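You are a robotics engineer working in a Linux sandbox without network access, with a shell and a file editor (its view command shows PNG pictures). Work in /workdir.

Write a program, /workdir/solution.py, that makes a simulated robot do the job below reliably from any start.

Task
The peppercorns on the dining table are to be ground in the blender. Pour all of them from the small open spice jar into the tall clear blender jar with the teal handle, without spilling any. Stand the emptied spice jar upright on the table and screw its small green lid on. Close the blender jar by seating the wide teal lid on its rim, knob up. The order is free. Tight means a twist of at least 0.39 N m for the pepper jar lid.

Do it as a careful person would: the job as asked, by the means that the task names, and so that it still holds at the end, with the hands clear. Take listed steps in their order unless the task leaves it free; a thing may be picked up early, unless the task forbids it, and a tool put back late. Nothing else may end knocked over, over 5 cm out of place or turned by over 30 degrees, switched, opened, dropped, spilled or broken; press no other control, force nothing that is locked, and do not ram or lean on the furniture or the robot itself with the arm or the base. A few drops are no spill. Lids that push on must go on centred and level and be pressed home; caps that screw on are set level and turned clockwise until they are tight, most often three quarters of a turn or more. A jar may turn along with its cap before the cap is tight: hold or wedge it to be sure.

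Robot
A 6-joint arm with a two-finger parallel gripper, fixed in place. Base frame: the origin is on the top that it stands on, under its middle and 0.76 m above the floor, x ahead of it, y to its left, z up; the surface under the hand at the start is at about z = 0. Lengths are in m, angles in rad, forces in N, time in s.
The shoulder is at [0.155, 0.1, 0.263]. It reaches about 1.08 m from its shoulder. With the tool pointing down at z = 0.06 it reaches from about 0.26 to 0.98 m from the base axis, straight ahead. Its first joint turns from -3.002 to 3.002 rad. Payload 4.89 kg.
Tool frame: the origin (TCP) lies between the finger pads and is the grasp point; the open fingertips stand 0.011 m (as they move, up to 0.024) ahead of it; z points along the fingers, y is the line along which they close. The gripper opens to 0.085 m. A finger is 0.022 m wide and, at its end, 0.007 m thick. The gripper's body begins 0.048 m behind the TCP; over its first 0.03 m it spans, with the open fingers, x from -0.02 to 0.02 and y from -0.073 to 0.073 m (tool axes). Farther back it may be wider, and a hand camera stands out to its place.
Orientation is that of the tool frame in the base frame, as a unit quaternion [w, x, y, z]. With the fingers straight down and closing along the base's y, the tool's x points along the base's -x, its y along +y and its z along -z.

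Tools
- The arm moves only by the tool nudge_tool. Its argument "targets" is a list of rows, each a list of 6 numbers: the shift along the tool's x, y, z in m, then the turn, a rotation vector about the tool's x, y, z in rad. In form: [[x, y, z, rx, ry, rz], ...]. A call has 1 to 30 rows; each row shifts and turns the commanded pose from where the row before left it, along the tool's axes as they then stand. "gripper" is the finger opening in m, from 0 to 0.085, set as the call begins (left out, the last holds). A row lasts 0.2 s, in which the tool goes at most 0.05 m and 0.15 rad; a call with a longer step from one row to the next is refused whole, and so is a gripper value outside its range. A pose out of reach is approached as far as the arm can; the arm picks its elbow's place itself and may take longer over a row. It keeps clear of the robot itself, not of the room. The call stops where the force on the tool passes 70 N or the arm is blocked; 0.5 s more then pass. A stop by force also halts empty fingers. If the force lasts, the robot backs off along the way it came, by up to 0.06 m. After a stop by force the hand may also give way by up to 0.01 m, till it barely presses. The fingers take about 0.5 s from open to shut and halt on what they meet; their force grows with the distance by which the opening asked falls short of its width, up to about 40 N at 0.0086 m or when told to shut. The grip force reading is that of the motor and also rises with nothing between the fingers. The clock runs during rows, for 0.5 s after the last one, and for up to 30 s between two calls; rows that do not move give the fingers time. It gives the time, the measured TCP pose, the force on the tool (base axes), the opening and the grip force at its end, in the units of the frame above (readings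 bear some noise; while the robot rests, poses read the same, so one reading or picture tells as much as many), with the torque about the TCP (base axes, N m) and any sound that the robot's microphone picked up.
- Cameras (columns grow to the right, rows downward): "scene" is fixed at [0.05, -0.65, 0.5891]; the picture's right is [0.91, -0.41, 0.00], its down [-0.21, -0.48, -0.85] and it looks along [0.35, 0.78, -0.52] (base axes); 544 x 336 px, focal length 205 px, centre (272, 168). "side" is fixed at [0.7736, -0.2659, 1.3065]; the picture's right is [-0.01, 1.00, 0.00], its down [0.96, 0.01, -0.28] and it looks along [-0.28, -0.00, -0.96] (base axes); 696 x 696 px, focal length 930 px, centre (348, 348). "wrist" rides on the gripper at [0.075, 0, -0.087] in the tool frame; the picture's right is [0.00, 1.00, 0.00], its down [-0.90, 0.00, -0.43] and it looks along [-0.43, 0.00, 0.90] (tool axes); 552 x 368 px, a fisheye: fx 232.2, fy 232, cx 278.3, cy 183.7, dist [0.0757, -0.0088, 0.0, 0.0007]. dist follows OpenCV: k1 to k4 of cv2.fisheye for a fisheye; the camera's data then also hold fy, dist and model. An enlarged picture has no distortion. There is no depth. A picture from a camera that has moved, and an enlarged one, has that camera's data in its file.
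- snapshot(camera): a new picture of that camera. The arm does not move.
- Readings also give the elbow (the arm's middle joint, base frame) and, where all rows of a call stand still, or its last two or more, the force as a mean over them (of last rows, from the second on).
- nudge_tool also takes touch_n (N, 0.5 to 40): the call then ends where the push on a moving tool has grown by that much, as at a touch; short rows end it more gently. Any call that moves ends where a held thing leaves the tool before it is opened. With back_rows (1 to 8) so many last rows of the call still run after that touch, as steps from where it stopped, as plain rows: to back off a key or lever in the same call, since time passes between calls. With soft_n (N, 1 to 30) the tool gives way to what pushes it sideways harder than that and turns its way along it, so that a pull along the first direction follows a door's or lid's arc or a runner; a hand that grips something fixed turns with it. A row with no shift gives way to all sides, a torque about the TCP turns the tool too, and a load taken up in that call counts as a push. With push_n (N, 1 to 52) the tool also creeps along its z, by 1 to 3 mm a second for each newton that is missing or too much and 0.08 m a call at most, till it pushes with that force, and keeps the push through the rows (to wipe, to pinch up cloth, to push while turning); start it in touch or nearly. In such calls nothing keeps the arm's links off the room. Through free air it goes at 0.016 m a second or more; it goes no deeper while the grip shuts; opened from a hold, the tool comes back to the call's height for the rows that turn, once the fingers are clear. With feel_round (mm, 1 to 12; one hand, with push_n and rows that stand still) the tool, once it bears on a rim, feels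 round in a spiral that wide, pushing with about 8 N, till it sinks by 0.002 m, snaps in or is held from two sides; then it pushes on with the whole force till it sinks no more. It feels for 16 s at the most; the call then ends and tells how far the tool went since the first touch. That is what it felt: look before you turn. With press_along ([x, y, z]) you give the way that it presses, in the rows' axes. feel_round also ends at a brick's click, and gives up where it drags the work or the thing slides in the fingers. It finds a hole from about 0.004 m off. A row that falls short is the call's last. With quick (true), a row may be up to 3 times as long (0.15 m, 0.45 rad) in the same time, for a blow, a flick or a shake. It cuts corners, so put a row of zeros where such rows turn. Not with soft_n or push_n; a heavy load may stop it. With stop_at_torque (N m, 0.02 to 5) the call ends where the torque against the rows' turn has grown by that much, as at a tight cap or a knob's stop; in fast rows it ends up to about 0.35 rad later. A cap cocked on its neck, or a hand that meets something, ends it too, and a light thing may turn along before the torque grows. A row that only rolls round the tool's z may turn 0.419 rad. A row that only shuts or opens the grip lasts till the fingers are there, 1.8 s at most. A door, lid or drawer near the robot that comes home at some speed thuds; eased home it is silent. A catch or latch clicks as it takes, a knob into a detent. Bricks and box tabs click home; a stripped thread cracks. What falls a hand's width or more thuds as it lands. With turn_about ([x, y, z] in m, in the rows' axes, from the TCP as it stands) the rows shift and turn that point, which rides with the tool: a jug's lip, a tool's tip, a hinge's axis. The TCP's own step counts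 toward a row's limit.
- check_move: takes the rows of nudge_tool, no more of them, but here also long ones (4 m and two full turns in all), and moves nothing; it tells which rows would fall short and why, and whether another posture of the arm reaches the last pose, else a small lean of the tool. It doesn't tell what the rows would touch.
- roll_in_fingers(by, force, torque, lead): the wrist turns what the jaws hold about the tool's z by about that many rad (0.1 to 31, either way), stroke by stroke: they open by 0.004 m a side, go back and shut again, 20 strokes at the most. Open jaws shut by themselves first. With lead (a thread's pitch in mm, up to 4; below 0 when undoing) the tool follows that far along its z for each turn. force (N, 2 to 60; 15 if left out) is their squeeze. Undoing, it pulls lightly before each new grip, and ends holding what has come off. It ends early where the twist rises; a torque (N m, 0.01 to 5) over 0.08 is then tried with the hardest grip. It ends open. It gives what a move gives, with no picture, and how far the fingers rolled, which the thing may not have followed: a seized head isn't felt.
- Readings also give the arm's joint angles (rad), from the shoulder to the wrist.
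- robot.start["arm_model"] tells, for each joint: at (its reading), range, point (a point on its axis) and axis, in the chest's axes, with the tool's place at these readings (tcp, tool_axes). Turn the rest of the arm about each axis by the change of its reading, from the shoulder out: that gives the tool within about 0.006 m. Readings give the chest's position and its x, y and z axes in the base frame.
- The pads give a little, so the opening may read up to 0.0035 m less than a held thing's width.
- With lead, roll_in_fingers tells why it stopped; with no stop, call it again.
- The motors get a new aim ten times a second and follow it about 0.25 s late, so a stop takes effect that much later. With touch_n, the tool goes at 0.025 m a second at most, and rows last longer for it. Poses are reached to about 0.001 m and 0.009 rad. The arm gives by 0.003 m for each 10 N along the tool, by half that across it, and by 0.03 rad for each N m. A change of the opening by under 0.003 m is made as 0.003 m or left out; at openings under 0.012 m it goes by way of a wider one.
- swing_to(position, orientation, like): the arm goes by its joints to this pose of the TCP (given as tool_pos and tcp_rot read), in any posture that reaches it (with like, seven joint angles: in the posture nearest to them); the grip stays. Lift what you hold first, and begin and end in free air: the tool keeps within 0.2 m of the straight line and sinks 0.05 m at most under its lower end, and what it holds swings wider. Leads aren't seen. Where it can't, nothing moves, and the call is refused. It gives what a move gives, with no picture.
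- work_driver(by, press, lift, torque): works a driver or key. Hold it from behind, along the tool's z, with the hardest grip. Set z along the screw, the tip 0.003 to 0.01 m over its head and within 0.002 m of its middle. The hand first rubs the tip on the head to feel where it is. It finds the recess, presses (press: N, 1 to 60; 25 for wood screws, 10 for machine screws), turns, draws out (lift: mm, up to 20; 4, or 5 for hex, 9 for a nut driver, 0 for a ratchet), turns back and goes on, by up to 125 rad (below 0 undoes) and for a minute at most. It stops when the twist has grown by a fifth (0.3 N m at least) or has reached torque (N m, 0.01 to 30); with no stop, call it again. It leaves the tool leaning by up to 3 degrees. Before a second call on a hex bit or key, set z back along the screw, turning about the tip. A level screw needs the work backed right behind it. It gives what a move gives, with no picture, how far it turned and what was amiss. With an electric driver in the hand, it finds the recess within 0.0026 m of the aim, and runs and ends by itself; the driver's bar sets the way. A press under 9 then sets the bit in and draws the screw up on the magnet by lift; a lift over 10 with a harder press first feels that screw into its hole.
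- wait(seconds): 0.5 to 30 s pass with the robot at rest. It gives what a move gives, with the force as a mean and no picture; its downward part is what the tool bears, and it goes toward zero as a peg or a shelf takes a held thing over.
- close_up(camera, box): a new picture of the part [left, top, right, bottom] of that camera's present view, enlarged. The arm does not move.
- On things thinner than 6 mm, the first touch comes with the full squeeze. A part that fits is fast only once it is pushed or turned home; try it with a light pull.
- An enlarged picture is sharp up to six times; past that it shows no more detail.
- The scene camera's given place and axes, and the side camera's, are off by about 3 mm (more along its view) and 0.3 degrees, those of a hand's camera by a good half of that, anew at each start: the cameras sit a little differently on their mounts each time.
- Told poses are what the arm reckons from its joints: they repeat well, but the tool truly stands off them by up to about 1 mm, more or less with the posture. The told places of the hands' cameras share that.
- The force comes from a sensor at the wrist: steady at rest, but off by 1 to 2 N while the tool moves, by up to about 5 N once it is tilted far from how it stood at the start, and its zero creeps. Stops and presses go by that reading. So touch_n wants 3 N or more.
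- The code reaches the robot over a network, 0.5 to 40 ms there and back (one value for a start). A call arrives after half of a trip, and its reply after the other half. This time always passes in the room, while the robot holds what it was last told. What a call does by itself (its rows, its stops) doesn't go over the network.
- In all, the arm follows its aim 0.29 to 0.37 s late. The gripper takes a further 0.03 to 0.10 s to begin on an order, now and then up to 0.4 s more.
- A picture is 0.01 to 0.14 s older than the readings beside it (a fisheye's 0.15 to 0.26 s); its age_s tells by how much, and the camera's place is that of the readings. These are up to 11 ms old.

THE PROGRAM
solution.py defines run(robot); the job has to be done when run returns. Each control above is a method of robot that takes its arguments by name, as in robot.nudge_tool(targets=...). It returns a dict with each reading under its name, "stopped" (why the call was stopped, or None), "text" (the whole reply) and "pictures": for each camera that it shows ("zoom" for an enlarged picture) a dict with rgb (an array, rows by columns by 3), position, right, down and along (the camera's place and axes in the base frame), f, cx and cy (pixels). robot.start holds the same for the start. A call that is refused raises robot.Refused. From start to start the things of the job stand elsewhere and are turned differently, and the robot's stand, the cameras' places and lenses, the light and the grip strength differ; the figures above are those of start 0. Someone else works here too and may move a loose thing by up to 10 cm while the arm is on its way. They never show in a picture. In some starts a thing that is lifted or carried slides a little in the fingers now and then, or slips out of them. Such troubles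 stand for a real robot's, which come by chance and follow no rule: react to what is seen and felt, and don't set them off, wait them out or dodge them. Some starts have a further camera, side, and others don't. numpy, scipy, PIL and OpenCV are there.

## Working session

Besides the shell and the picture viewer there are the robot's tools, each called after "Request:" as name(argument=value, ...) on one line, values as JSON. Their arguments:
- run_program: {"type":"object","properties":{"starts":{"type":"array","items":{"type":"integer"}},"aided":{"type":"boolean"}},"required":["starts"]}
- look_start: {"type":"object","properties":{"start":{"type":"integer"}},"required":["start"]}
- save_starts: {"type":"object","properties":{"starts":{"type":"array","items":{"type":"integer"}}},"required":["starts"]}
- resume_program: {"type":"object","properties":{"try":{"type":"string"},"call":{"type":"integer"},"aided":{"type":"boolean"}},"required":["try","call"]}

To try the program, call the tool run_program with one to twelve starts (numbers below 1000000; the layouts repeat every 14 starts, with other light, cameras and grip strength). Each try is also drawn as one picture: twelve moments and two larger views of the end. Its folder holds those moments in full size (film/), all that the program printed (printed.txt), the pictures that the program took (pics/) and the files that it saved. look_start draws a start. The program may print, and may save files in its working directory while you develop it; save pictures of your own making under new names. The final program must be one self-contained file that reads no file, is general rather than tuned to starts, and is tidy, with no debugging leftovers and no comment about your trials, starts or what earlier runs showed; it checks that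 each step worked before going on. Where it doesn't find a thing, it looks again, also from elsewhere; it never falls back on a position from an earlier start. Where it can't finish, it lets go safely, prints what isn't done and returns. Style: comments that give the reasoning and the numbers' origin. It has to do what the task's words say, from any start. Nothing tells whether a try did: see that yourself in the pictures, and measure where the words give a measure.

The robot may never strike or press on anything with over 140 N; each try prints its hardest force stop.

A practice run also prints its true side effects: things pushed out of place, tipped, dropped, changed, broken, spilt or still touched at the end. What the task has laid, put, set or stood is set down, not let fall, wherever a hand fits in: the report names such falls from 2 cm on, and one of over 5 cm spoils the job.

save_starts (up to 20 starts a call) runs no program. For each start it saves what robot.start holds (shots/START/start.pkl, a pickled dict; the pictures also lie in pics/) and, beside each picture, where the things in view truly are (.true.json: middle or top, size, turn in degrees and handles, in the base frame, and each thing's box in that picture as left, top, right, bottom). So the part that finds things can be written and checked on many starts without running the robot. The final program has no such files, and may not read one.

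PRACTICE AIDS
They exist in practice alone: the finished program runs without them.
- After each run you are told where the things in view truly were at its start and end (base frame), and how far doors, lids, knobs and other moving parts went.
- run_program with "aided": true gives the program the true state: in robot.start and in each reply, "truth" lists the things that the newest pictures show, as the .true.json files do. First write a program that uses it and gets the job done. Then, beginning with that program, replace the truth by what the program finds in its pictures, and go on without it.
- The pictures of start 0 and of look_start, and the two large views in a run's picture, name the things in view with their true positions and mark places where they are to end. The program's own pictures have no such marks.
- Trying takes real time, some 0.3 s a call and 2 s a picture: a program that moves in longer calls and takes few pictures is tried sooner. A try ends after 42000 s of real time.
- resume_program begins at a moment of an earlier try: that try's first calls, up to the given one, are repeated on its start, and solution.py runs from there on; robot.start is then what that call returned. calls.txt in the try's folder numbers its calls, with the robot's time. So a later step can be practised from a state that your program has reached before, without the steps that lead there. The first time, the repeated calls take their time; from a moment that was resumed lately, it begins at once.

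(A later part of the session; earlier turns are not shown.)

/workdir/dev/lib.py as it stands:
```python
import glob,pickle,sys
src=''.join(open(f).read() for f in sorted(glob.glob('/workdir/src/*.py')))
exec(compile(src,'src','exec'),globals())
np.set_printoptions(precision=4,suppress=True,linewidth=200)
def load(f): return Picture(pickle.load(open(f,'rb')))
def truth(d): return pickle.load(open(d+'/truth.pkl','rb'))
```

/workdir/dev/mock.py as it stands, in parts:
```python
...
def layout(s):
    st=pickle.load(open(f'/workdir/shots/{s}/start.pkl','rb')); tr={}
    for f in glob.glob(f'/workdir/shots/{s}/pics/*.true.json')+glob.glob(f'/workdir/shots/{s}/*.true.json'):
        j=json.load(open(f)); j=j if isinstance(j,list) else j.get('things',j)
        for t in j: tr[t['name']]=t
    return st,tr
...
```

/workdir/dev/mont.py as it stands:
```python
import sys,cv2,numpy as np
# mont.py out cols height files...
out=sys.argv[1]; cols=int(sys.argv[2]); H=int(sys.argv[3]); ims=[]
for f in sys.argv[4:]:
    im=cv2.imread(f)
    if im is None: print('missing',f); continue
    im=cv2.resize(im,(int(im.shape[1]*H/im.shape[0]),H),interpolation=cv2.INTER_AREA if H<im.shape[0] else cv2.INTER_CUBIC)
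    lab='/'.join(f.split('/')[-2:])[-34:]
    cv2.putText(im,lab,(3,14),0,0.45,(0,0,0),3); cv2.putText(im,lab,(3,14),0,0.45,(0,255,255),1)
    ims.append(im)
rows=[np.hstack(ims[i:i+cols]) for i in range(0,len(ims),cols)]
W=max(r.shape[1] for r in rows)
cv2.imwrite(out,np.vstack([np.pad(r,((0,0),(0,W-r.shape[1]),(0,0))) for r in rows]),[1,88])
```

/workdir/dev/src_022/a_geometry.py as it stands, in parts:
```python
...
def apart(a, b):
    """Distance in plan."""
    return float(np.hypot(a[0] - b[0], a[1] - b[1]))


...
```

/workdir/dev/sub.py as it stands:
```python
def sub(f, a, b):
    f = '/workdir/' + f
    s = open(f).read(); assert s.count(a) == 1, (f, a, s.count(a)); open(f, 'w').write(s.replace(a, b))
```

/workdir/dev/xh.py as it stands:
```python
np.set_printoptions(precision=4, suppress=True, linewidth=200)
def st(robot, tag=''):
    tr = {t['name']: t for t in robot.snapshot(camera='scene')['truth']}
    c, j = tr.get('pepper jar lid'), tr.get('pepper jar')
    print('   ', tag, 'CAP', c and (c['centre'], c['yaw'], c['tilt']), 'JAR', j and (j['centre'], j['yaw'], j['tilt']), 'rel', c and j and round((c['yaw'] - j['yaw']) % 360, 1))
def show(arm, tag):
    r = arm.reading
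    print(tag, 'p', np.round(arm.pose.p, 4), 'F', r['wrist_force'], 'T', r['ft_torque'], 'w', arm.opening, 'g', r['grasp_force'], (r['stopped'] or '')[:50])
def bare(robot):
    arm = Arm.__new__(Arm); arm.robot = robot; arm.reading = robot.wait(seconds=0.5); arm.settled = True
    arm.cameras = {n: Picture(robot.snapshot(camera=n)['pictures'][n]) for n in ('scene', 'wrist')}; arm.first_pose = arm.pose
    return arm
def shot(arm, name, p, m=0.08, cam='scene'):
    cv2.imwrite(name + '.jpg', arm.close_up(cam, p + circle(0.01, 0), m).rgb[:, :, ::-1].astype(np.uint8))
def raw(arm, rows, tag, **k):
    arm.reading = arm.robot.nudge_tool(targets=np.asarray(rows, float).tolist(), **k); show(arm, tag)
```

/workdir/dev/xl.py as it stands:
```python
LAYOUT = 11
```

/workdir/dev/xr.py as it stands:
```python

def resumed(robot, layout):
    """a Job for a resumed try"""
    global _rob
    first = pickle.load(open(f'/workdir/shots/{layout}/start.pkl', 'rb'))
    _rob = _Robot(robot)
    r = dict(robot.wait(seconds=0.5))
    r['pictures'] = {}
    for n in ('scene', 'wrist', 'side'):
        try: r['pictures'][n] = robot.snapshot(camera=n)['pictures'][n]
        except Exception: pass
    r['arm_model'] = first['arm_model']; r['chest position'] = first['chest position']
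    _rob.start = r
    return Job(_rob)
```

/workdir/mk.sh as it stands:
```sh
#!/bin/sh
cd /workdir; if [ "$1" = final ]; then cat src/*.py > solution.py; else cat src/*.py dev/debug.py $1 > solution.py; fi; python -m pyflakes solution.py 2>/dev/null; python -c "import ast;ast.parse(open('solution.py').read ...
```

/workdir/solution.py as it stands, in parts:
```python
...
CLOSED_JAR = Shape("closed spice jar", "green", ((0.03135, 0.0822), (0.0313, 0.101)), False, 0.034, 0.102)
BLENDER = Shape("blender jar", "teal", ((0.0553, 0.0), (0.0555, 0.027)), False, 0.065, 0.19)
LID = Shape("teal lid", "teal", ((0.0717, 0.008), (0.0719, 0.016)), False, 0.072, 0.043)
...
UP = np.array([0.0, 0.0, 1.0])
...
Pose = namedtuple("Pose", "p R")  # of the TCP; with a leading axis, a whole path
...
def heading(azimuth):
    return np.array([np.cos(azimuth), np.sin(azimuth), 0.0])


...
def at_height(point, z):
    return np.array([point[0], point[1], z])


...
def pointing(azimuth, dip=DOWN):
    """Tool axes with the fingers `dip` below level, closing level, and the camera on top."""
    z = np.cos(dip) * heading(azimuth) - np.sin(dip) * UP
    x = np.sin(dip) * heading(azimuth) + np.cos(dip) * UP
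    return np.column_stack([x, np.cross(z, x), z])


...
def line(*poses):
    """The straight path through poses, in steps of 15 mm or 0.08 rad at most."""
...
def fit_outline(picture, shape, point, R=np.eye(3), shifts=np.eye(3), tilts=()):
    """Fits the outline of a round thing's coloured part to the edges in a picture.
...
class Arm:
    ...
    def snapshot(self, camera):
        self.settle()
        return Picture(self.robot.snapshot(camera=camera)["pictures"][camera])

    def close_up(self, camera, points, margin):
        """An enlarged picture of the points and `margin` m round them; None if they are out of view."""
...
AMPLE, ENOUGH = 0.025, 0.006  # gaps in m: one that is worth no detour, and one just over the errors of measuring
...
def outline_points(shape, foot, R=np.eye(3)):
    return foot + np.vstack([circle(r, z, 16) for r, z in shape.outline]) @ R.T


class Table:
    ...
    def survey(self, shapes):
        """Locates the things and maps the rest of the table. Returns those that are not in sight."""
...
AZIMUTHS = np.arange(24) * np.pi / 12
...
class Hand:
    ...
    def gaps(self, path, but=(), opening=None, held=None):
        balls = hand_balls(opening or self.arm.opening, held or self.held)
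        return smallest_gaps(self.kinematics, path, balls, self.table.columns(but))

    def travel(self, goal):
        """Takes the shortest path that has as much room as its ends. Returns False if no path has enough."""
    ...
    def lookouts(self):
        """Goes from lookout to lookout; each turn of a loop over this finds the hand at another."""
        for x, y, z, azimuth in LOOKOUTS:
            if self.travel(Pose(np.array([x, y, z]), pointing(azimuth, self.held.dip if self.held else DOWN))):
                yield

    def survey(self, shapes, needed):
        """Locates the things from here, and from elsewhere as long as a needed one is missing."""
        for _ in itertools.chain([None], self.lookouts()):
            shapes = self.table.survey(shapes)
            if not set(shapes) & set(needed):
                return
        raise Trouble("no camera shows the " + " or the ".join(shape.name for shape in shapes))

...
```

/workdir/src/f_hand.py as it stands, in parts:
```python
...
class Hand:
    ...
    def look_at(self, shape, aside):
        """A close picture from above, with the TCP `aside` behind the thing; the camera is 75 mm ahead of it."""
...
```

```bash
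cd /workdir/dev && cat > bl.py <<'EOF'
from mock import *
import re
for d in sys.argv[1:]:
    s=int(d.split('start')[1])%14; st,tr=layout(s); rim=np.array(tr['blender jar rim']['top'])*[1,1,0]
    L=open(d+'/log.txt').read().split('\n')
    k=[i for i,l in enumerate(L) if 'chose look at the blender' in l]
    if not k: continue
    out=[]
    for l in L[k[-1]:]:
        m=re.match(r"(\d+) close_up \{'camera': '(\w+)'",l)
        if m: n,c=m[1],m[2]
        m=re.match(r"\s+FIT (.*) guess \[(.*?)\] -> \[(.*?)\] tilt (\S+) share (\S+)",l)
        if m:
            f=np.array(m[3].split(),float)
            if apart(f,rim)<.03: out.append('%s%s %s(%+.0f,%+.0f,%.0f)%s'%(n,c[0],m[1][0],*((f-rim)*1000),m[5]))
    print(d[-11:],' '.join(out))
EOF
python bl.py ../runs/027* ../runs/022* | cut -c1-200
```

```text
027_start50 115w b(-0,-1,6)0.49 122s b(+4,-3,2)0.78 136w b(-0,+12,-2)0.10 137s b(+3,-5,3)0.77 138w t(-1,-1,212)0.80 145w t(+1,-1,185)0.97
027_start51 145w b(-1,+0,-1)0.48 166w b(-5,+16,-2)0.05 167s b(-2,-6,5)0.91 168w t(-1,-1,207)0.73 175w t(+1,-1,179)0.94
027_start52 122w b(-0,-0,-2)0.31 123s b(-7,-2,1)0.72 130w b(-1,-1,-3)0.32 131s b(-7,+0,-1)0.16 132s b(-2,+1,1)0.30 156w b(-4,+4,8)0.14 157s b(-6,-4,2)0.64 158w t(-1,-2,208)0.59 165w t(+2,+2,180)0.79
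027_start53 447w b(+0,+0,2)0.29 448s b(+2,+2,-2)0.88
027_start54 182w b(+2,-2,2)0.32 183s b(+6,-0,-1)0.62 191w b(+2,+1,0)0.28 192s b(+5,-1,2)0.24 193s b(+1,-1,-4)0.30 197w b(+2,+1,-0)0.33 198s b(+5,+1,-2)0.25 199s b(+0,-1,-4)0.26 215w b(+9,+8,-14)0.31 2
027_start55 108w b(-2,+2,3)0.34 109s b(-1,+2,-4)0.72 129w b(-9,+3,-0)0.04 130s b(-1,+1,-4)0.57 131w t(+5,-2,210)0.77 138w t(+5,-2,182)0.90
027_start56 105w b(+1,+1,5)0.34 106s b(+6,+2,-2)0.71 125w b(-6,+7,-1)0.16 126s b(+5,-0,0)0.63 127w t(-2,+2,212)0.56 134w t(+0,+4,184)0.85
027_start57 116w b(-2,-2,1)0.56 136w b(+4,+10,-4)0.05 137s b(-1,+2,2)0.71 138w t(-1,-2,210)0.80 145w t(-2,-2,182)0.93
027_start58 110w b(+0,+2,-2)0.39 111s b(+2,-2,3)0.73 131w b(+10,+7,-4)0.05 132s b(+2,-3,4)0.61 133w t(+2,-2,205)0.82 140w t(+2,-3,178)0.92
027_start59 157w b(-0,+1,3)0.54 175w b(-8,+12,-4)0.07 176s b(+1,-5,-2)0.84 177w t(-1,+1,212)0.83 184w t(+0,+1,183)0.96
027_start60 110w b(+1,+1,2)0.59 129w b(+8,-1,1)0.03 130s b(-0,-4,-6)0.83 131w t(+0,+2,210)0.76 138w t(+1,+1,182)0.87
027_start61 146w b(-1,+1,2)0.63 165w b(+2,+15,-4)0.11 166s b(+0,+2,-0)0.93 167w t(-1,+1,211)0.83 174w t(-0,-0,182)0.94
022_start28 100w b(+1,-0,-2)0.31 101s b(+2,+6,-4)0.72 119w b(-1,-3,0)0.16 120s b(+2,+5,-4)0.60 121w t(-0,-2,207)0.60 128w t(+2,+0,180)0.84
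022_start38 100w b(+1,+1,-1)0.39 101s b(-2,+1,5)0.76 119w b(+3,+2,-3)0.12 120s b(-1,+2,4)0.55 121w t(-4,-1,210)0.56 128w t(-3,-1,182)0.82
022_start40 98w b(-0,-1,-1)0.11 99s b(+2,-4,-3)0.68 117w b(+9,+12,-7)0.23 118s b(+2,-4,-3)0.62 119w t(-4,+1,194)0.54 126w t(-3,-0,178)0.82
022_start41 100w b(+1,+4,1)0.58 118w b(+4,-2,-10)0.26 119s b(+3,-2,2)0.91 120w t(+1,+4,208)0.58 127w t(-1,+2,180)0.86
022_start42 99w b(+0,+0,-2)0.36 100s b(-4,-4,3)0.72 118w b(+8,-1,11)0.14 119s b(-4,-5,4)0.60 120w t(-2,-0,208)0.53 127w t(-0,+0,180)0.83
022_start43 105w b(-1,+0,-0)0.57 123w b(+15,-1,-2)0.10 124s b(-4,-2,-4)0.74 125w t(-1,-1,208)0.78 132w t(+0,+0,180)0.93
022_start44 100w b(-0,+0,3)0.58 118w b(+17,-1,-2)0.11 119s b(+6,+4,1)0.92 120w t(-1,-0,213)0.71 127w t(+1,-0,184)0.96
022_start45 100w b(+1,-0,4)0.51 118w b(+2,+14,-3)0.05 119s b(-4,+1,-11)0.82 120w t(+1,+0,212)0.79 127w t(+2,-1,184)0.96
022_start46 109w b(-2,+0,1)0.63 127w b(+8,-2,1)0.06 128s b(+4,-1,-4)0.86 129w t(-0,+1,208)0.77 136w t(-1,-1,180)0.89
022_start47 105w b(-0,+1,2)0.57 123w b(+3,+15,-3)0.11 124s b(+6,-2,-2)0.92 125w t(-1,+2,209)0.86 132w t(+0,+0,182)0.93
022_start48 99w b(+0,-1,4)0.38 100s b(-1,+1,2)0.72 118w b(+11,-2,2)0.02 119s b(-1,+1,2)0.65 120w t(+2,+2,212)0.78 127w t(+2,+2,183)0.90
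022_start49 140w b(-2,-0,-0)0.68 158w b(+10,+7,-4)0.10 159s b(+3,+1,0)0.91 160w t(-1,-1,209)0.79 167w t(-1,-1,180)0.94
```

```bash
cd /workdir && python dev/mont.py tmp/v.jpg 4 380 runs/027_start52/f122.jpg runs/027_start55/f108.jpg runs/022_start40/f098.jpg runs/027_start61/f146.jpg runs/027_start56/f105.jpg runs/027_start58/f110.jpg runs/022_start41/f100.jpg runs/027_start53/f447.jpg
```

```text
(no output)
```

View /workdir/tmp/v.jpg

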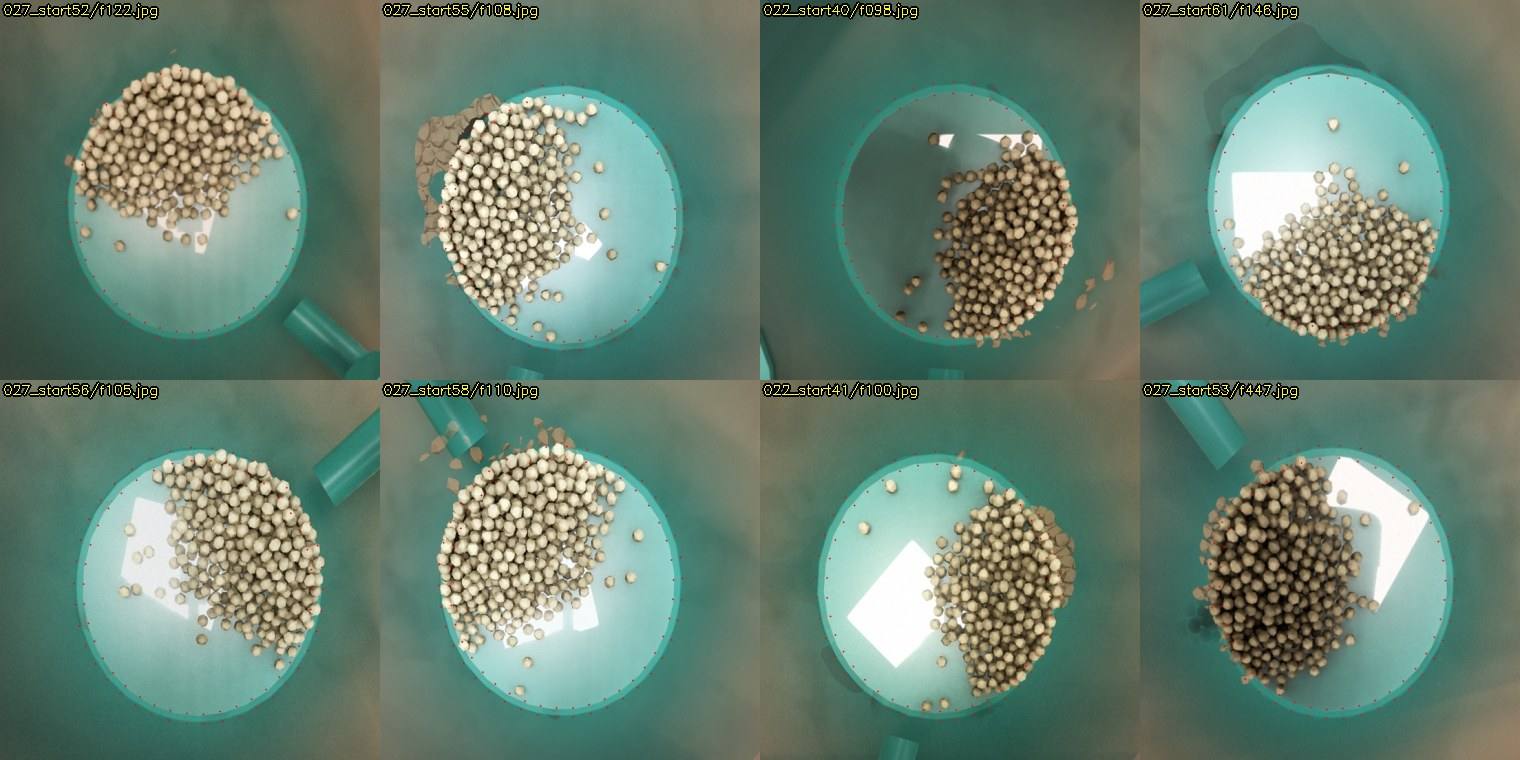

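```bash
cd /workdir && grep -n "chose look at the blender" -A1 runs/027_start52/log.txt runs/022_start40/log.txt | cut -c1-80; cat > dev/x10.py <<'EOF'
def run(robot):
    job = resumed(robot, LAYOUT); job.poured = True; hand, arm, table = job.hand, job.arm, job.table
    job.things = [LID, CLOSED_JAR, BLENDER]
    next(hand.lookouts()); hand.survey(job.things, job.things)
    tr = {t['name']: t for t in robot.snapshot(camera='scene')['truth']}
    rim = at_height(tr['blender jar rim']['top'], 0); print('survey', (job.places[BLENDER] - rim) * 1000, 'handle', tr['blender jar rim']['yaw'])
    for aside in (-0.08, -0.13):
        out = []
        for az in AZIMUTHS[::3]:
            goal = Pose(rim + 0.265 * UP - aside * heading(az), pointing(az))
            if hand.gaps(line(goal)).min() < ENOUGH or not hand.travel(goal): continue
            guess = rim + [0.004, -0.003, 0]
            pic = arm.close_up('wrist', outline_points(BLENDER, guess), 0.018); f = fit_outline(pic, BLENDER, guess)
            sight = f.point - pic.position; p = f.point + sight * (0 - f.point[2]) / sight[2]
            out.append('%d:(%+.1f,%+.1f,%+.0f)%.2f' % (np.degrees(az) + .5, *((p - rim) * 1000)[:2], f.point[2] * 1000, f.share))
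        print(aside, *out)
EOF
echo "LAYOUT = 10" > dev/xl.py; cp solution.py dev/final_029.py; ./mk.sh "dev/xr.py dev/xh.py dev/x10.py dev/xl.py"
```

```text
runs/027_start52/log.txt:176:NOTE chose look at the blender jar None gap 
runs/027_start52/log.txt-177-121 t=142.4 wait {'seconds': 0.5} p [0.2614, -0.119
--
runs/022_start40/log.txt:133:NOTE chose look at the blender jar None gap 
runs/022_start40/log.txt-134-97 t=138.5 wait {'seconds': 0.5} p [0.2882, -0.1378
1367 solution.py
```

Request:
resume_program(try="027_start52", call=121, aided=true)

```text
start 52: the program ran to its end; ended at 191 s after 41 calls; force stops 0; side effects: none; picture: runs/030_start52/film.png
truly, at the start (base frame, m): pepper jar middle [0.395, -0.37, 0.049], turned 76.0 degrees; blender jar middle [0.308, -0.077, 0.095], turned -69.0 degrees; dining table top [0.304, -0.332, 0.0], turned 135.0 degrees; blender lid middle [0.146, -0.298, 0.022], turned 148.0 degrees; blender jar rim top [0.299, -0.053, 0.19], turned -69.0 degrees
truly, at the end (base frame, m): pepper jar middle [0.404, -0.379, 0.049], turned 18.0 degrees; blender jar middle [0.308, -0.077, 0.095], turned -68.0 degrees; dining table top [0.304, -0.332, 0.0], turned 135.0 degrees; blender lid middle [0.146, -0.298, 0.022], turned 148.0 degrees; blender jar rim top [0.299, -0.053, 0.19], turned -68.0 degrees; pepper jar lid middle [0.404, -0.379, 0.094], turned -165.0 degrees; slice of bread middle [0.554, -0.241, 0.022]; slice of bread middle [0.554, -0.241, 0.01]; melamine plate middle [0.554, -0.243, 0.012], turned 135.0 degrees
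survey [ 0.6413 -1.1434  0.    ] handle -68.0
-0.08 0:(+2.0,-0.0,-4)0.83 45:(+1.0,+1.1,-3)0.88 90:(-0.5,+0.9,-4)0.88 225:(-0.6,-2.0,-4)0.71 270:(+0.7,-2.5,-4)0.57
-0.13 0:(+2.3,+0.2,-3)0.85 45:(+1.2,+1.3,-4)0.92 90:(-0.2,+1.1,-4)0.86 270:(+0.9,-2.8,-3)0.53
```

```bash
cd /workdir && echo "LAYOUT = 12" > dev/xl.py; sed -i 's/(-0.08, -0.13)/(-0.08,)/; s/AZIMUTHS\[::3\]/AZIMUTHS[::2]/' dev/x10.py; ./mk.sh "dev/xr.py dev/xh.py dev/x10.py dev/xl.py"
```

```text
1367 solution.py
```

Request:
resume_program(try="022_start40", call=97, aided=true)

```text
start 40: the program ran to its end; ended at 171 s after 29 calls; force stops 0; side effects: none; picture: runs/031_start40/film.png
truly, at the start (base frame, m): pepper jar middle [0.373, -0.346, 0.049], turned -45.0 degrees; blender jar middle [0.256, -0.104, 0.095], turned -49.0 degrees; dining table top [0.304, -0.332, 0.0], turned 135.0 degrees; blender lid middle [0.173, -0.258, 0.022], turned 51.0 degrees; blender jar rim top [0.239, -0.085, 0.19], turned -49.0 degrees
truly, at the end (base frame, m): pepper jar middle [0.382, -0.356, 0.049], turned -86.0 degrees; blender jar middle [0.256, -0.104, 0.095], turned -49.0 degrees; dining table top [0.304, -0.332, 0.0], turned 135.0 degrees; blender lid middle [0.173, -0.258, 0.022], turned 51.0 degrees; blender jar rim top [0.239, -0.085, 0.19], turned -49.0 degrees; pepper jar lid middle [0.382, -0.356, 0.094], turned -152.0 degrees; slice of bread middle [0.541, -0.229, 0.022]; slice of bread middle [0.541, -0.229, 0.01]; melamine plate middle [0.541, -0.23, 0.012], turned 135.0 degrees
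survey [-0.4161 -2.1862  0.    ] handle -49.0
-0.08 0:(+1.0,+0.7,-3)0.82 30:(+0.2,+1.5,-2)0.92 60:(-0.3,+1.0,-3)0.90 270:(+0.6,-0.8,-3)0.70 330:(+1.0,+0.3,-3)0.68
```

```bash
cd /workdir; cat mk.sh; ls src dev; grep -n "look_at" -r src | head -20; sed -n '/def close_blender/,/^def /p' src/g_job.py
```

```text
#!/bin/sh
cd /workdir; if [ "$1" = final ]; then cat src/*.py > solution.py; else cat src/*.py dev/debug.py $1 > solution.py; fi; python -m pyflakes solution.py 2>/dev/null; python -c "import ast;ast.parse(open('solution.py').read())"; wc -l solution.py
dev:
base.py
bl.py
cal1.py
cal2.py
chk.py
debug.py
e1.py
e2.py
e3.py
e4.py
e5.py
face.py
final_029.py
fitstat.py
hue.py
lg.sh
lib.py
lint.py
mock.py
mont.py
moves.py
plate.py
refit.py
short.sh
slides.py
src_022
sub.py
t1.py
t2.py
t3.py
t4.py
t5.py
t6.py
test_kin.py
x1.py
x10.py
x2.py
x3.py
x4.py
x5.py
x6.py
x7.py
x8.py
x9.py
xh.py
xl.py
xr.py

src:
0_head.py
a_geometry.py
b_vision.py
c_arm.py
d_room.py
e_table.py
f_hand.py
g_job.py
src/g_job.py:73:        return not shows_peppercorns(self.hand.look_at(JAR, 0.075), self.places[JAR])
src/g_job.py:157:        return shows_underside(self.hand.look_at(CAP, 0), self.places[CAP])
src/g_job.py:259:            hand.look_at(BLENDER, 0.075)  # now, since the lid will hide it
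src/f_hand.py:110:    def look_at(self, shape, aside):
    def close_blender(self):
        hand, arm = self.hand, self.arm
        if not self.table.is_on_vessel(LID):
            hand.look_at(BLENDER, 0.075)  # now, since the lid will hide it
        with self.making_room(LID):
            self.pick_up_lid(LID, LID_DIPS, self.lid_ways)
        foot = self.seat(self.lid_ways)
        arm.lift(-0.004)  # presses it home with 15 N
        hand.let_go(foot)
        foot = self.table.measure(LID, foot)
        if foot is None or abs(foot[2] - (BLENDER.height - SEATS[LID].depth)) > SEATS[LID].depth / 2:
            raise Trouble("the teal lid does not lie in the rim")

    # ---- mishaps

    def free_hand(self):
        """Sets down what the hand still holds, opens it and takes it to a lookout."""
        hand, arm = self.hand, self.arm
        if hand.held and arm.opening < GRASPS[hand.held.shape].width - 0.01:
            hand.held = None
        if hand.held:
            arm.lift(0.02)
            self.set_down()
        arm.grip(0.085)
        arm.lift(0.03)
        next(hand.lookouts(), None)

    def do(self, what, step, needed):
        """Runs a step until it works, with a free hand and a new survey after each mishap."""
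        mishaps = Trouble, self.arm.robot.Refused
        for attempt in range(8):  # one thing may slip several times, and be moved as well
            try:
                if attempt:
                    self.free_hand()
                if attempt or any(shape in needed and shape not in self.places for shape in self.things):
                    self.hand.survey(self.things, needed)
                return step()
            except mishaps as mishap:
                print(f"Mishap: {mishap}.")
        print(f"Not done: {what}.")
        with contextlib.suppress(*mishaps):
            self.free_hand()


def run(robot):
```

```bash
cd /workdir; sed -n 95,150p src/f_hand.py; cat dev/sub.py; diff <(cat src/*.py) dev/final_029.py && echo same; sed -n 1,60p dev/mock.py
```

```text
        before, here = self.places[shape], self.arm.pose
        if self.table.locate(shape):
            return apart(before, self.places[shape]) > ASTRAY
        self.survey([shape], [shape])
        return apart(before, self.places[shape]) > ASTRAY or not self.travel(here)

    def reach(self, shape, options, purpose, but=(), opening=None):
        """Like start_on, but the options are made anew if the thing, or one near it, has moved meanwhile."""
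        for _ in range(5):
            choice = self.start_on(options(), purpose, but, opening)
            astray = shape in self.places and self.has_moved(shape)  # a thing in the hand has no place
            if not astray and not self.table.is_disturbed(self.arm.pose.p, shape):
                return choice
        raise Trouble(f"the things do not stay in place long enough to {purpose}")

    def look_at(self, shape, aside):
        """A close picture from above, with the TCP `aside` behind the thing; the camera is 75 mm ahead of it."""
        def options():
            over = self.places[shape] + (shape.height + 0.075) * UP
            return [Option(line(Pose(over - aside * heading(azimuth), pointing(azimuth))), None, 0)
                    for azimuth in AZIMUTHS]

        self.reach(shape, options, f"look at the {shape.name}")
        return self.arm.close_up("wrist", outline_points(shape, self.places[shape]), 0.01)

    def inspect_load(self):
        """Measures how the thing sits in the fingers, where it can slide, or swing about their line."""
        self.arm.settle()
        (shape, foot, dip), pose = self.held, self.arm.pose
        if not self.grips(shape):
            raise Trouble(f"the {shape.name} is not in the fingers")
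        foot, R = pose.p + pose.R @ foot, pose.R @ pointing(0, dip).T
        picture = self.arm.close_up("wrist", outline_points(shape, foot, R), 0.018)
        fit = picture and fit_outline(picture, shape, foot, R, tilts=[pose.R[:, 1]])
        if not fit or fit.share < FITS:
            raise Trouble(f"the {shape.name} does not sit in the fingers as it was taken")
        axis = fit.R[:, 2] @ pose.R
        foot = fit.point - self.table.height_error * UP
        self.held = Held(shape, (foot - pose.p) @ pose.R, np.arctan2(-axis[2], axis[0]))

    # ---- handling

    def grips(self, shape):
        return abs(self.arm.opening - GRASPS[shape].width) < 0.006  # the pads give by up to 3.5 mm

    def close_on(self, held):
        self.arm.grip(0.0)
        if not self.grips(held.shape):
            raise Trouble(f"the fingers closed to {self.arm.opening:.3f} m on the {held.shape.name}")
        self.held = held

    def grasp_pose(self, shape, azimuth, dip):
        return holding(ideal_hold(shape, dip), self.places[shape], azimuth)

    def grasp_option(self, shape, azimuth, dip, penalty=0.0, onward=()):
        grasp = self.grasp_pose(shape, azimuth, dip)
def sub(f, a, b):
    f = '/workdir/' + f
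    s = open(f).read(); assert s.count(a) == 1, (f, a, s.count(a)); open(f, 'w').write(s.replace(a, b))
same
import os; os.environ['OMP_NUM_THREADS']=os.environ['OPENBLAS_NUM_THREADS']='1'
from lib import *
import json,io,time,traceback
cv2.setNumThreads(1)
NAMES={JAR:'pepper jar',BLENDER:'blender jar rim',LID:'blender lid'}
def layout(s):
    st=pickle.load(open(f'/workdir/shots/{s}/start.pkl','rb')); tr={}
    for f in glob.glob(f'/workdir/shots/{s}/pics/*.true.json')+glob.glob(f'/workdir/shots/{s}/*.true.json'):
        j=json.load(open(f)); j=j if isinstance(j,list) else j.get('things',j)
        for t in j: tr[t['name']]=t
    return st,tr
class Robot:
    class Refused(Exception): pass
    def __init__(s,st): s.start=st; s.r={k:st[k] for k in('tool_pos','tcp_rot','gripper_width')}; s.r.update(stopped=None,wrist_force=[0,0,60],ft_torque=[0,0,0]); s.carry={}
    def wait(s,seconds): return s.r
    def nudge_tool(s,targets,gripper=None,stop_at_torque=None,turn_about=None,**k):
        w,x,y,z=s.r['tcp_rot']; R=Rotation.from_quat([x,y,z,w]); p=np.array(s.r['tool_pos'],float)
        for t in targets:
            assert np.linalg.norm(t[:3])<=.05 and np.linalg.norm(t[3:])<=.15
            p=p+R.apply(t[:3]); R=R*Rotation.from_rotvec(t[3:])
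            if s.job.hand.held: n=s.job.hand.held.shape.name; s.carry[n]=s.carry.get(n,0)+np.linalg.norm(t[:3])
        q=R.as_quat(); s.r=dict(s.r,tool_pos=p,tcp_rot=[q[3],*q[:3]],stopped='asked' if stop_at_torque and stop_at_torque>.3 else None)
        if gripper is not None:
            s.r['gripper_width']=gripper
            if gripper==0:
                for sh,f in s.true.items():
                    if sh in GRASPS and apart(f,p)<.02 and p[2]<.08: s.r['gripper_width']=GRASPS[sh].width
        return s.r
def trial(s,seed,which):
    st,tr=layout(s); rng=np.random.default_rng(seed)
    rob=Robot(st); job=rob.job=Job(rob); hand,arm,table=job.hand,job.arm,job.table
    pics=list(arm.cameras.values())
    true=rob.true={sh:at_height(tr[n].get('top') or tr[n].get('centre'),0) for sh,n in NAMES.items()}
    true[CAP]=[g for g in likely_places(pics,CAP,(np.zeros((1,3)),np.zeros(1))) if apart(g,true[JAR])>.05][0]
    table.snapshots=lambda:pics; table.places.update(true); table.handle=np.radians(tr['blender jar rim']['yaw'])
    table.locate=lambda sh,p=None:True; table.survey([]); table.survey=lambda shapes:[sh for sh in shapes if not table.locate(sh)]
    info=''
    if which:
        sh=dict(J=JAR,C=CAP,B=BLENDER,L=LID)[which[0]]
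        for _ in range(300):
            new=true[sh]+rng.uniform(.04,.1)*heading(rng.uniform(0,7))
            cols=table.columns([sh]); cols=cols if sh!=BLENDER else np.vstack([[c for c in cols if c[2]!=.014]])
            pts=[(new,sh.radius)]+([(new+.1*heading(table.handle),.02)] if sh==BLENDER else [])
            ok=all((np.hypot(*(cols[:,:2]-c[:2]).T)-cols[:,2]).min()>r+.005 for c,r in pts)
            if sh.height>.06: ok&=all(np.linalg.norm(c[:2]-np.clip(c[:2],PLATE[0,:2],PLATE[1,:2]))>r+.003 for c,r in pts)
            i,j=np.rint((new[:2]-[-.1,-.8])/CELL).astype(int)
            if ok and (ndimage.distance_transform_edt(table.wood)[i,j]*CELL>sh.radius*.8 or np.linalg.norm(new[:2]-np.clip(new[:2],PLATE[0,:2],PLATE[1,:2]))<.08): break
        else: return None
        info=f'{sh.name} {true[sh][:2].round(3)}->{new[:2].round(3)}'
        if len(which)==1: true[sh]=new
    def measure(sh,guess,camera='wrist',least_share=0):
        f=true.get(JAR if sh==CLOSED_JAR else sh); return f if f is not None and apart(f,guess)<.015 else None
    def locate(sh,p=None): table.places[sh]=true[JAR if sh==CLOSED_JAR else sh]; return True
    table.measure,table.locate=measure,locate
    hand.inspect_load=lambda:None; arm.close_up=lambda *a:None
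    g=Job.do.__globals__; g['shows_peppercorns']=g['shows_underside']=lambda *a:False
    def lower(depth):
        if hand.held:
            f=arm.pose.p+arm.pose.R@hand.held.foot; sh=hand.held.shape; z=0
            if sh in SEATS and apart(f,true[SEATS[sh].vessel])<.01: z=SEATS[sh].vessel.height-SEATS[sh].depth
```

```bash
cd /workdir; python - <<'E'
import sys; sys.path.insert(0,'dev')
from sub import sub
sub('src/g_job.py','''            hand.look_at(BLENDER, 0.075)  # now, since the lid will hide it
''','''            # Now, since the lid will hide it; obliquely, since from straight above the glass mirrors the foot all round.
            hand.look_at(BLENDER, -0.08)
''')
E
awk 'length>120{print FILENAME": "FNR": "length}' src/*.py; ./mk.sh final; sed -n 60,100p dev/mock.py; cd dev; nproc; timeout 550 python mock.py - 1 | tail -30
```

```text
src/g_job.py: 259: 121
1257 solution.py
            if sh in SEATS and apart(f,true[SEATS[sh].vessel])<.01: z=SEATS[sh].vessel.height-SEATS[sh].depth
            arm.lift(z-f[2])
        else: arm.lift(-.04)
        return True
    arm.lower=lower; lg=hand.let_go; dr=hand.drag; log=[]
    def let_go(foot): true[hand.held.shape]=foot; lg(foot)
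    def drag(lid,to):
        so=hand.start_on; got=[]
        hand.start_on=lambda *a,**k:(got.append(so(*a,**k)),got[-1])[1]
        try: dr(lid,to)
        finally: hand.start_on=so
        true[lid]=true[lid]+got[-1]; log.append('drag')
    hand.let_go,hand.drag=let_go,drag
    out=io.StringIO()
    with contextlib.redirect_stdout(out):
        try:
            job.do("empty",job.empty_jar,[JAR,BLENDER])
            if job.poured:
                if len(which)==2: true[sh]=new
                job.do("screw",job.close_jar,[CAP,JAR,CLOSED_JAR]); job.do("blender",job.close_blender,[LID,BLENDER]); job.free_hand()
        except Exception: print('CRASH',traceback.format_exc()[-300:])
    L=out.getvalue().split('\n')[:-1]
    bad=any('Not done' in l or 'CRASH' in l for l in L)
    return f"{'FAIL' if bad else 'ok  '} {s} {seed} {which} {info} {log} {list(dict.fromkeys(L))} carry {[round(float(v),2) for v in rob.carry.values()]}"
def one(a):
    t=time.time(); r=trial(*a); return r and r+' %ds'%(time.time()-t)
if __name__=='__main__':
    import multiprocessing as mp
    n=int(sys.argv[2]); s0=int(sys.argv[3]) if len(sys.argv)>3 else 0
    jobs=[(s,1000*s+k,w if w!='-' else '') for w in sys.argv[1].split(',') for s in range(14) for k in range(s0,s0+n)]
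    with mp.Pool(os.cpu_count()) as p:
        for r in p.imap(one,jobs):
            if r: print(r,flush=True)
2
ok   0 0   [] [] carry [1.05, 0.27, 0.64] 1s
ok   1 1000   [] [] carry [1.13, 0.44, 0.47] 1s
ok   2 2000   [] [] carry [1.16, 0.28, 0.46] 1s
ok   3 3000   [] [] carry [1.04, 0.27, 0.44] 1s
ok   4 4000   [] [] carry [1.14, 0.28, 0.56] 1s
ok   5 5000   [] [] carry [1.16, 0.28, 0.47] 1s
ok   6 6000   [] [] carry [0.9, 0.29, 0.45] 1s
ok   7 7000   [] [] carry [1.1, 0.27, 0.47] 1s
ok   8 8000   [] [] carry [0.95, 0.27, 0.43] 1s
ok   9 9000   [] [] carry [1.05, 0.28, 0.46] 1s
ok   10 10000   [] [] carry [1.03, 0.28, 0.54] 1s
ok   11 11000   [] [] carry [1.11, 0.28, 0.5] 1s
ok   12 12000   [] [] carry [0.98, 0.28, 0.49] 1s
ok   13 13000   [] [] carry [1.01, 0.27, 0.54] 1s
```

```bash
cd /workdir; python - <<'E'
import sys; sys.path.insert(0,'dev')
from sub import sub
sub('src/g_job.py','''            # Now, since the lid will hide it; obliquely, since from straight above the glass mirrors the foot all round.
''','''            # Now, since the lid will hide it; obliquely, since from straight above the glass mirrors its own foot.
''')
E
awk 'length>120{print FILENAME": "FNR": "length}' src/*.py; ./mk.sh final; cd dev; timeout 570 python mock.py B,L 4 > /tmp/mock.txt; grep -c ^ok /tmp/mock.txt; grep FAIL /tmp/mock.txt | cut -c1-400
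```

```text
1257 solution.py
107
FAIL 0 1 B blender jar [ 0.303 -0.028]->[ 0.245 -0.018] ['drag'] ['Mishap: there is no room to look at the spice jar.', 'Not done: empty.', 'Mishap: there is no room to look at the green lid.', 'Mishap: there is no room to draw the green lid into the open.', 'Not done: screw.', 'Mishap: there is no room to draw the teal lid into the open.', 'Not done: blender.'] carry [1.16] 8s
FAIL 10 10000 B blender jar [ 0.299 -0.053]->[ 0.229 -0.041] ['drag', 'drag'] ['Mishap: there is no room to look at the green lid.', 'Mishap: the green lid has no way onto the spice jar.', 'Not done: screw.', 'Mishap: there is no room to take the teal lid.', 'Mishap: there is no room to draw the teal lid into the open.', 'Not done: blender.'] carry [1.13] 5s
FAIL 12 12001 B blender jar [ 0.239 -0.085]->[ 0.266 -0.022] ['drag'] ['Mishap: there is no room to look at the green lid.', 'Mishap: the green lid has no way onto the spice jar.', 'Not done: screw.'] carry [1.09, 0.54] 3s
FAIL 12 12003 B blender jar [ 0.239 -0.085]->[ 0.281 -0.017] [] ['Mishap: the green lid has no way onto the spice jar.', 'Not done: screw.'] carry [1.1, 0.54] 2s
FAIL 0 0 L teal lid [ 0.09  -0.288]->[ 0.066 -0.214] [] ['Mishap: there is no room to draw the teal lid into the open.', 'Not done: blender.'] carry [1.05, 0.27] 4s
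```

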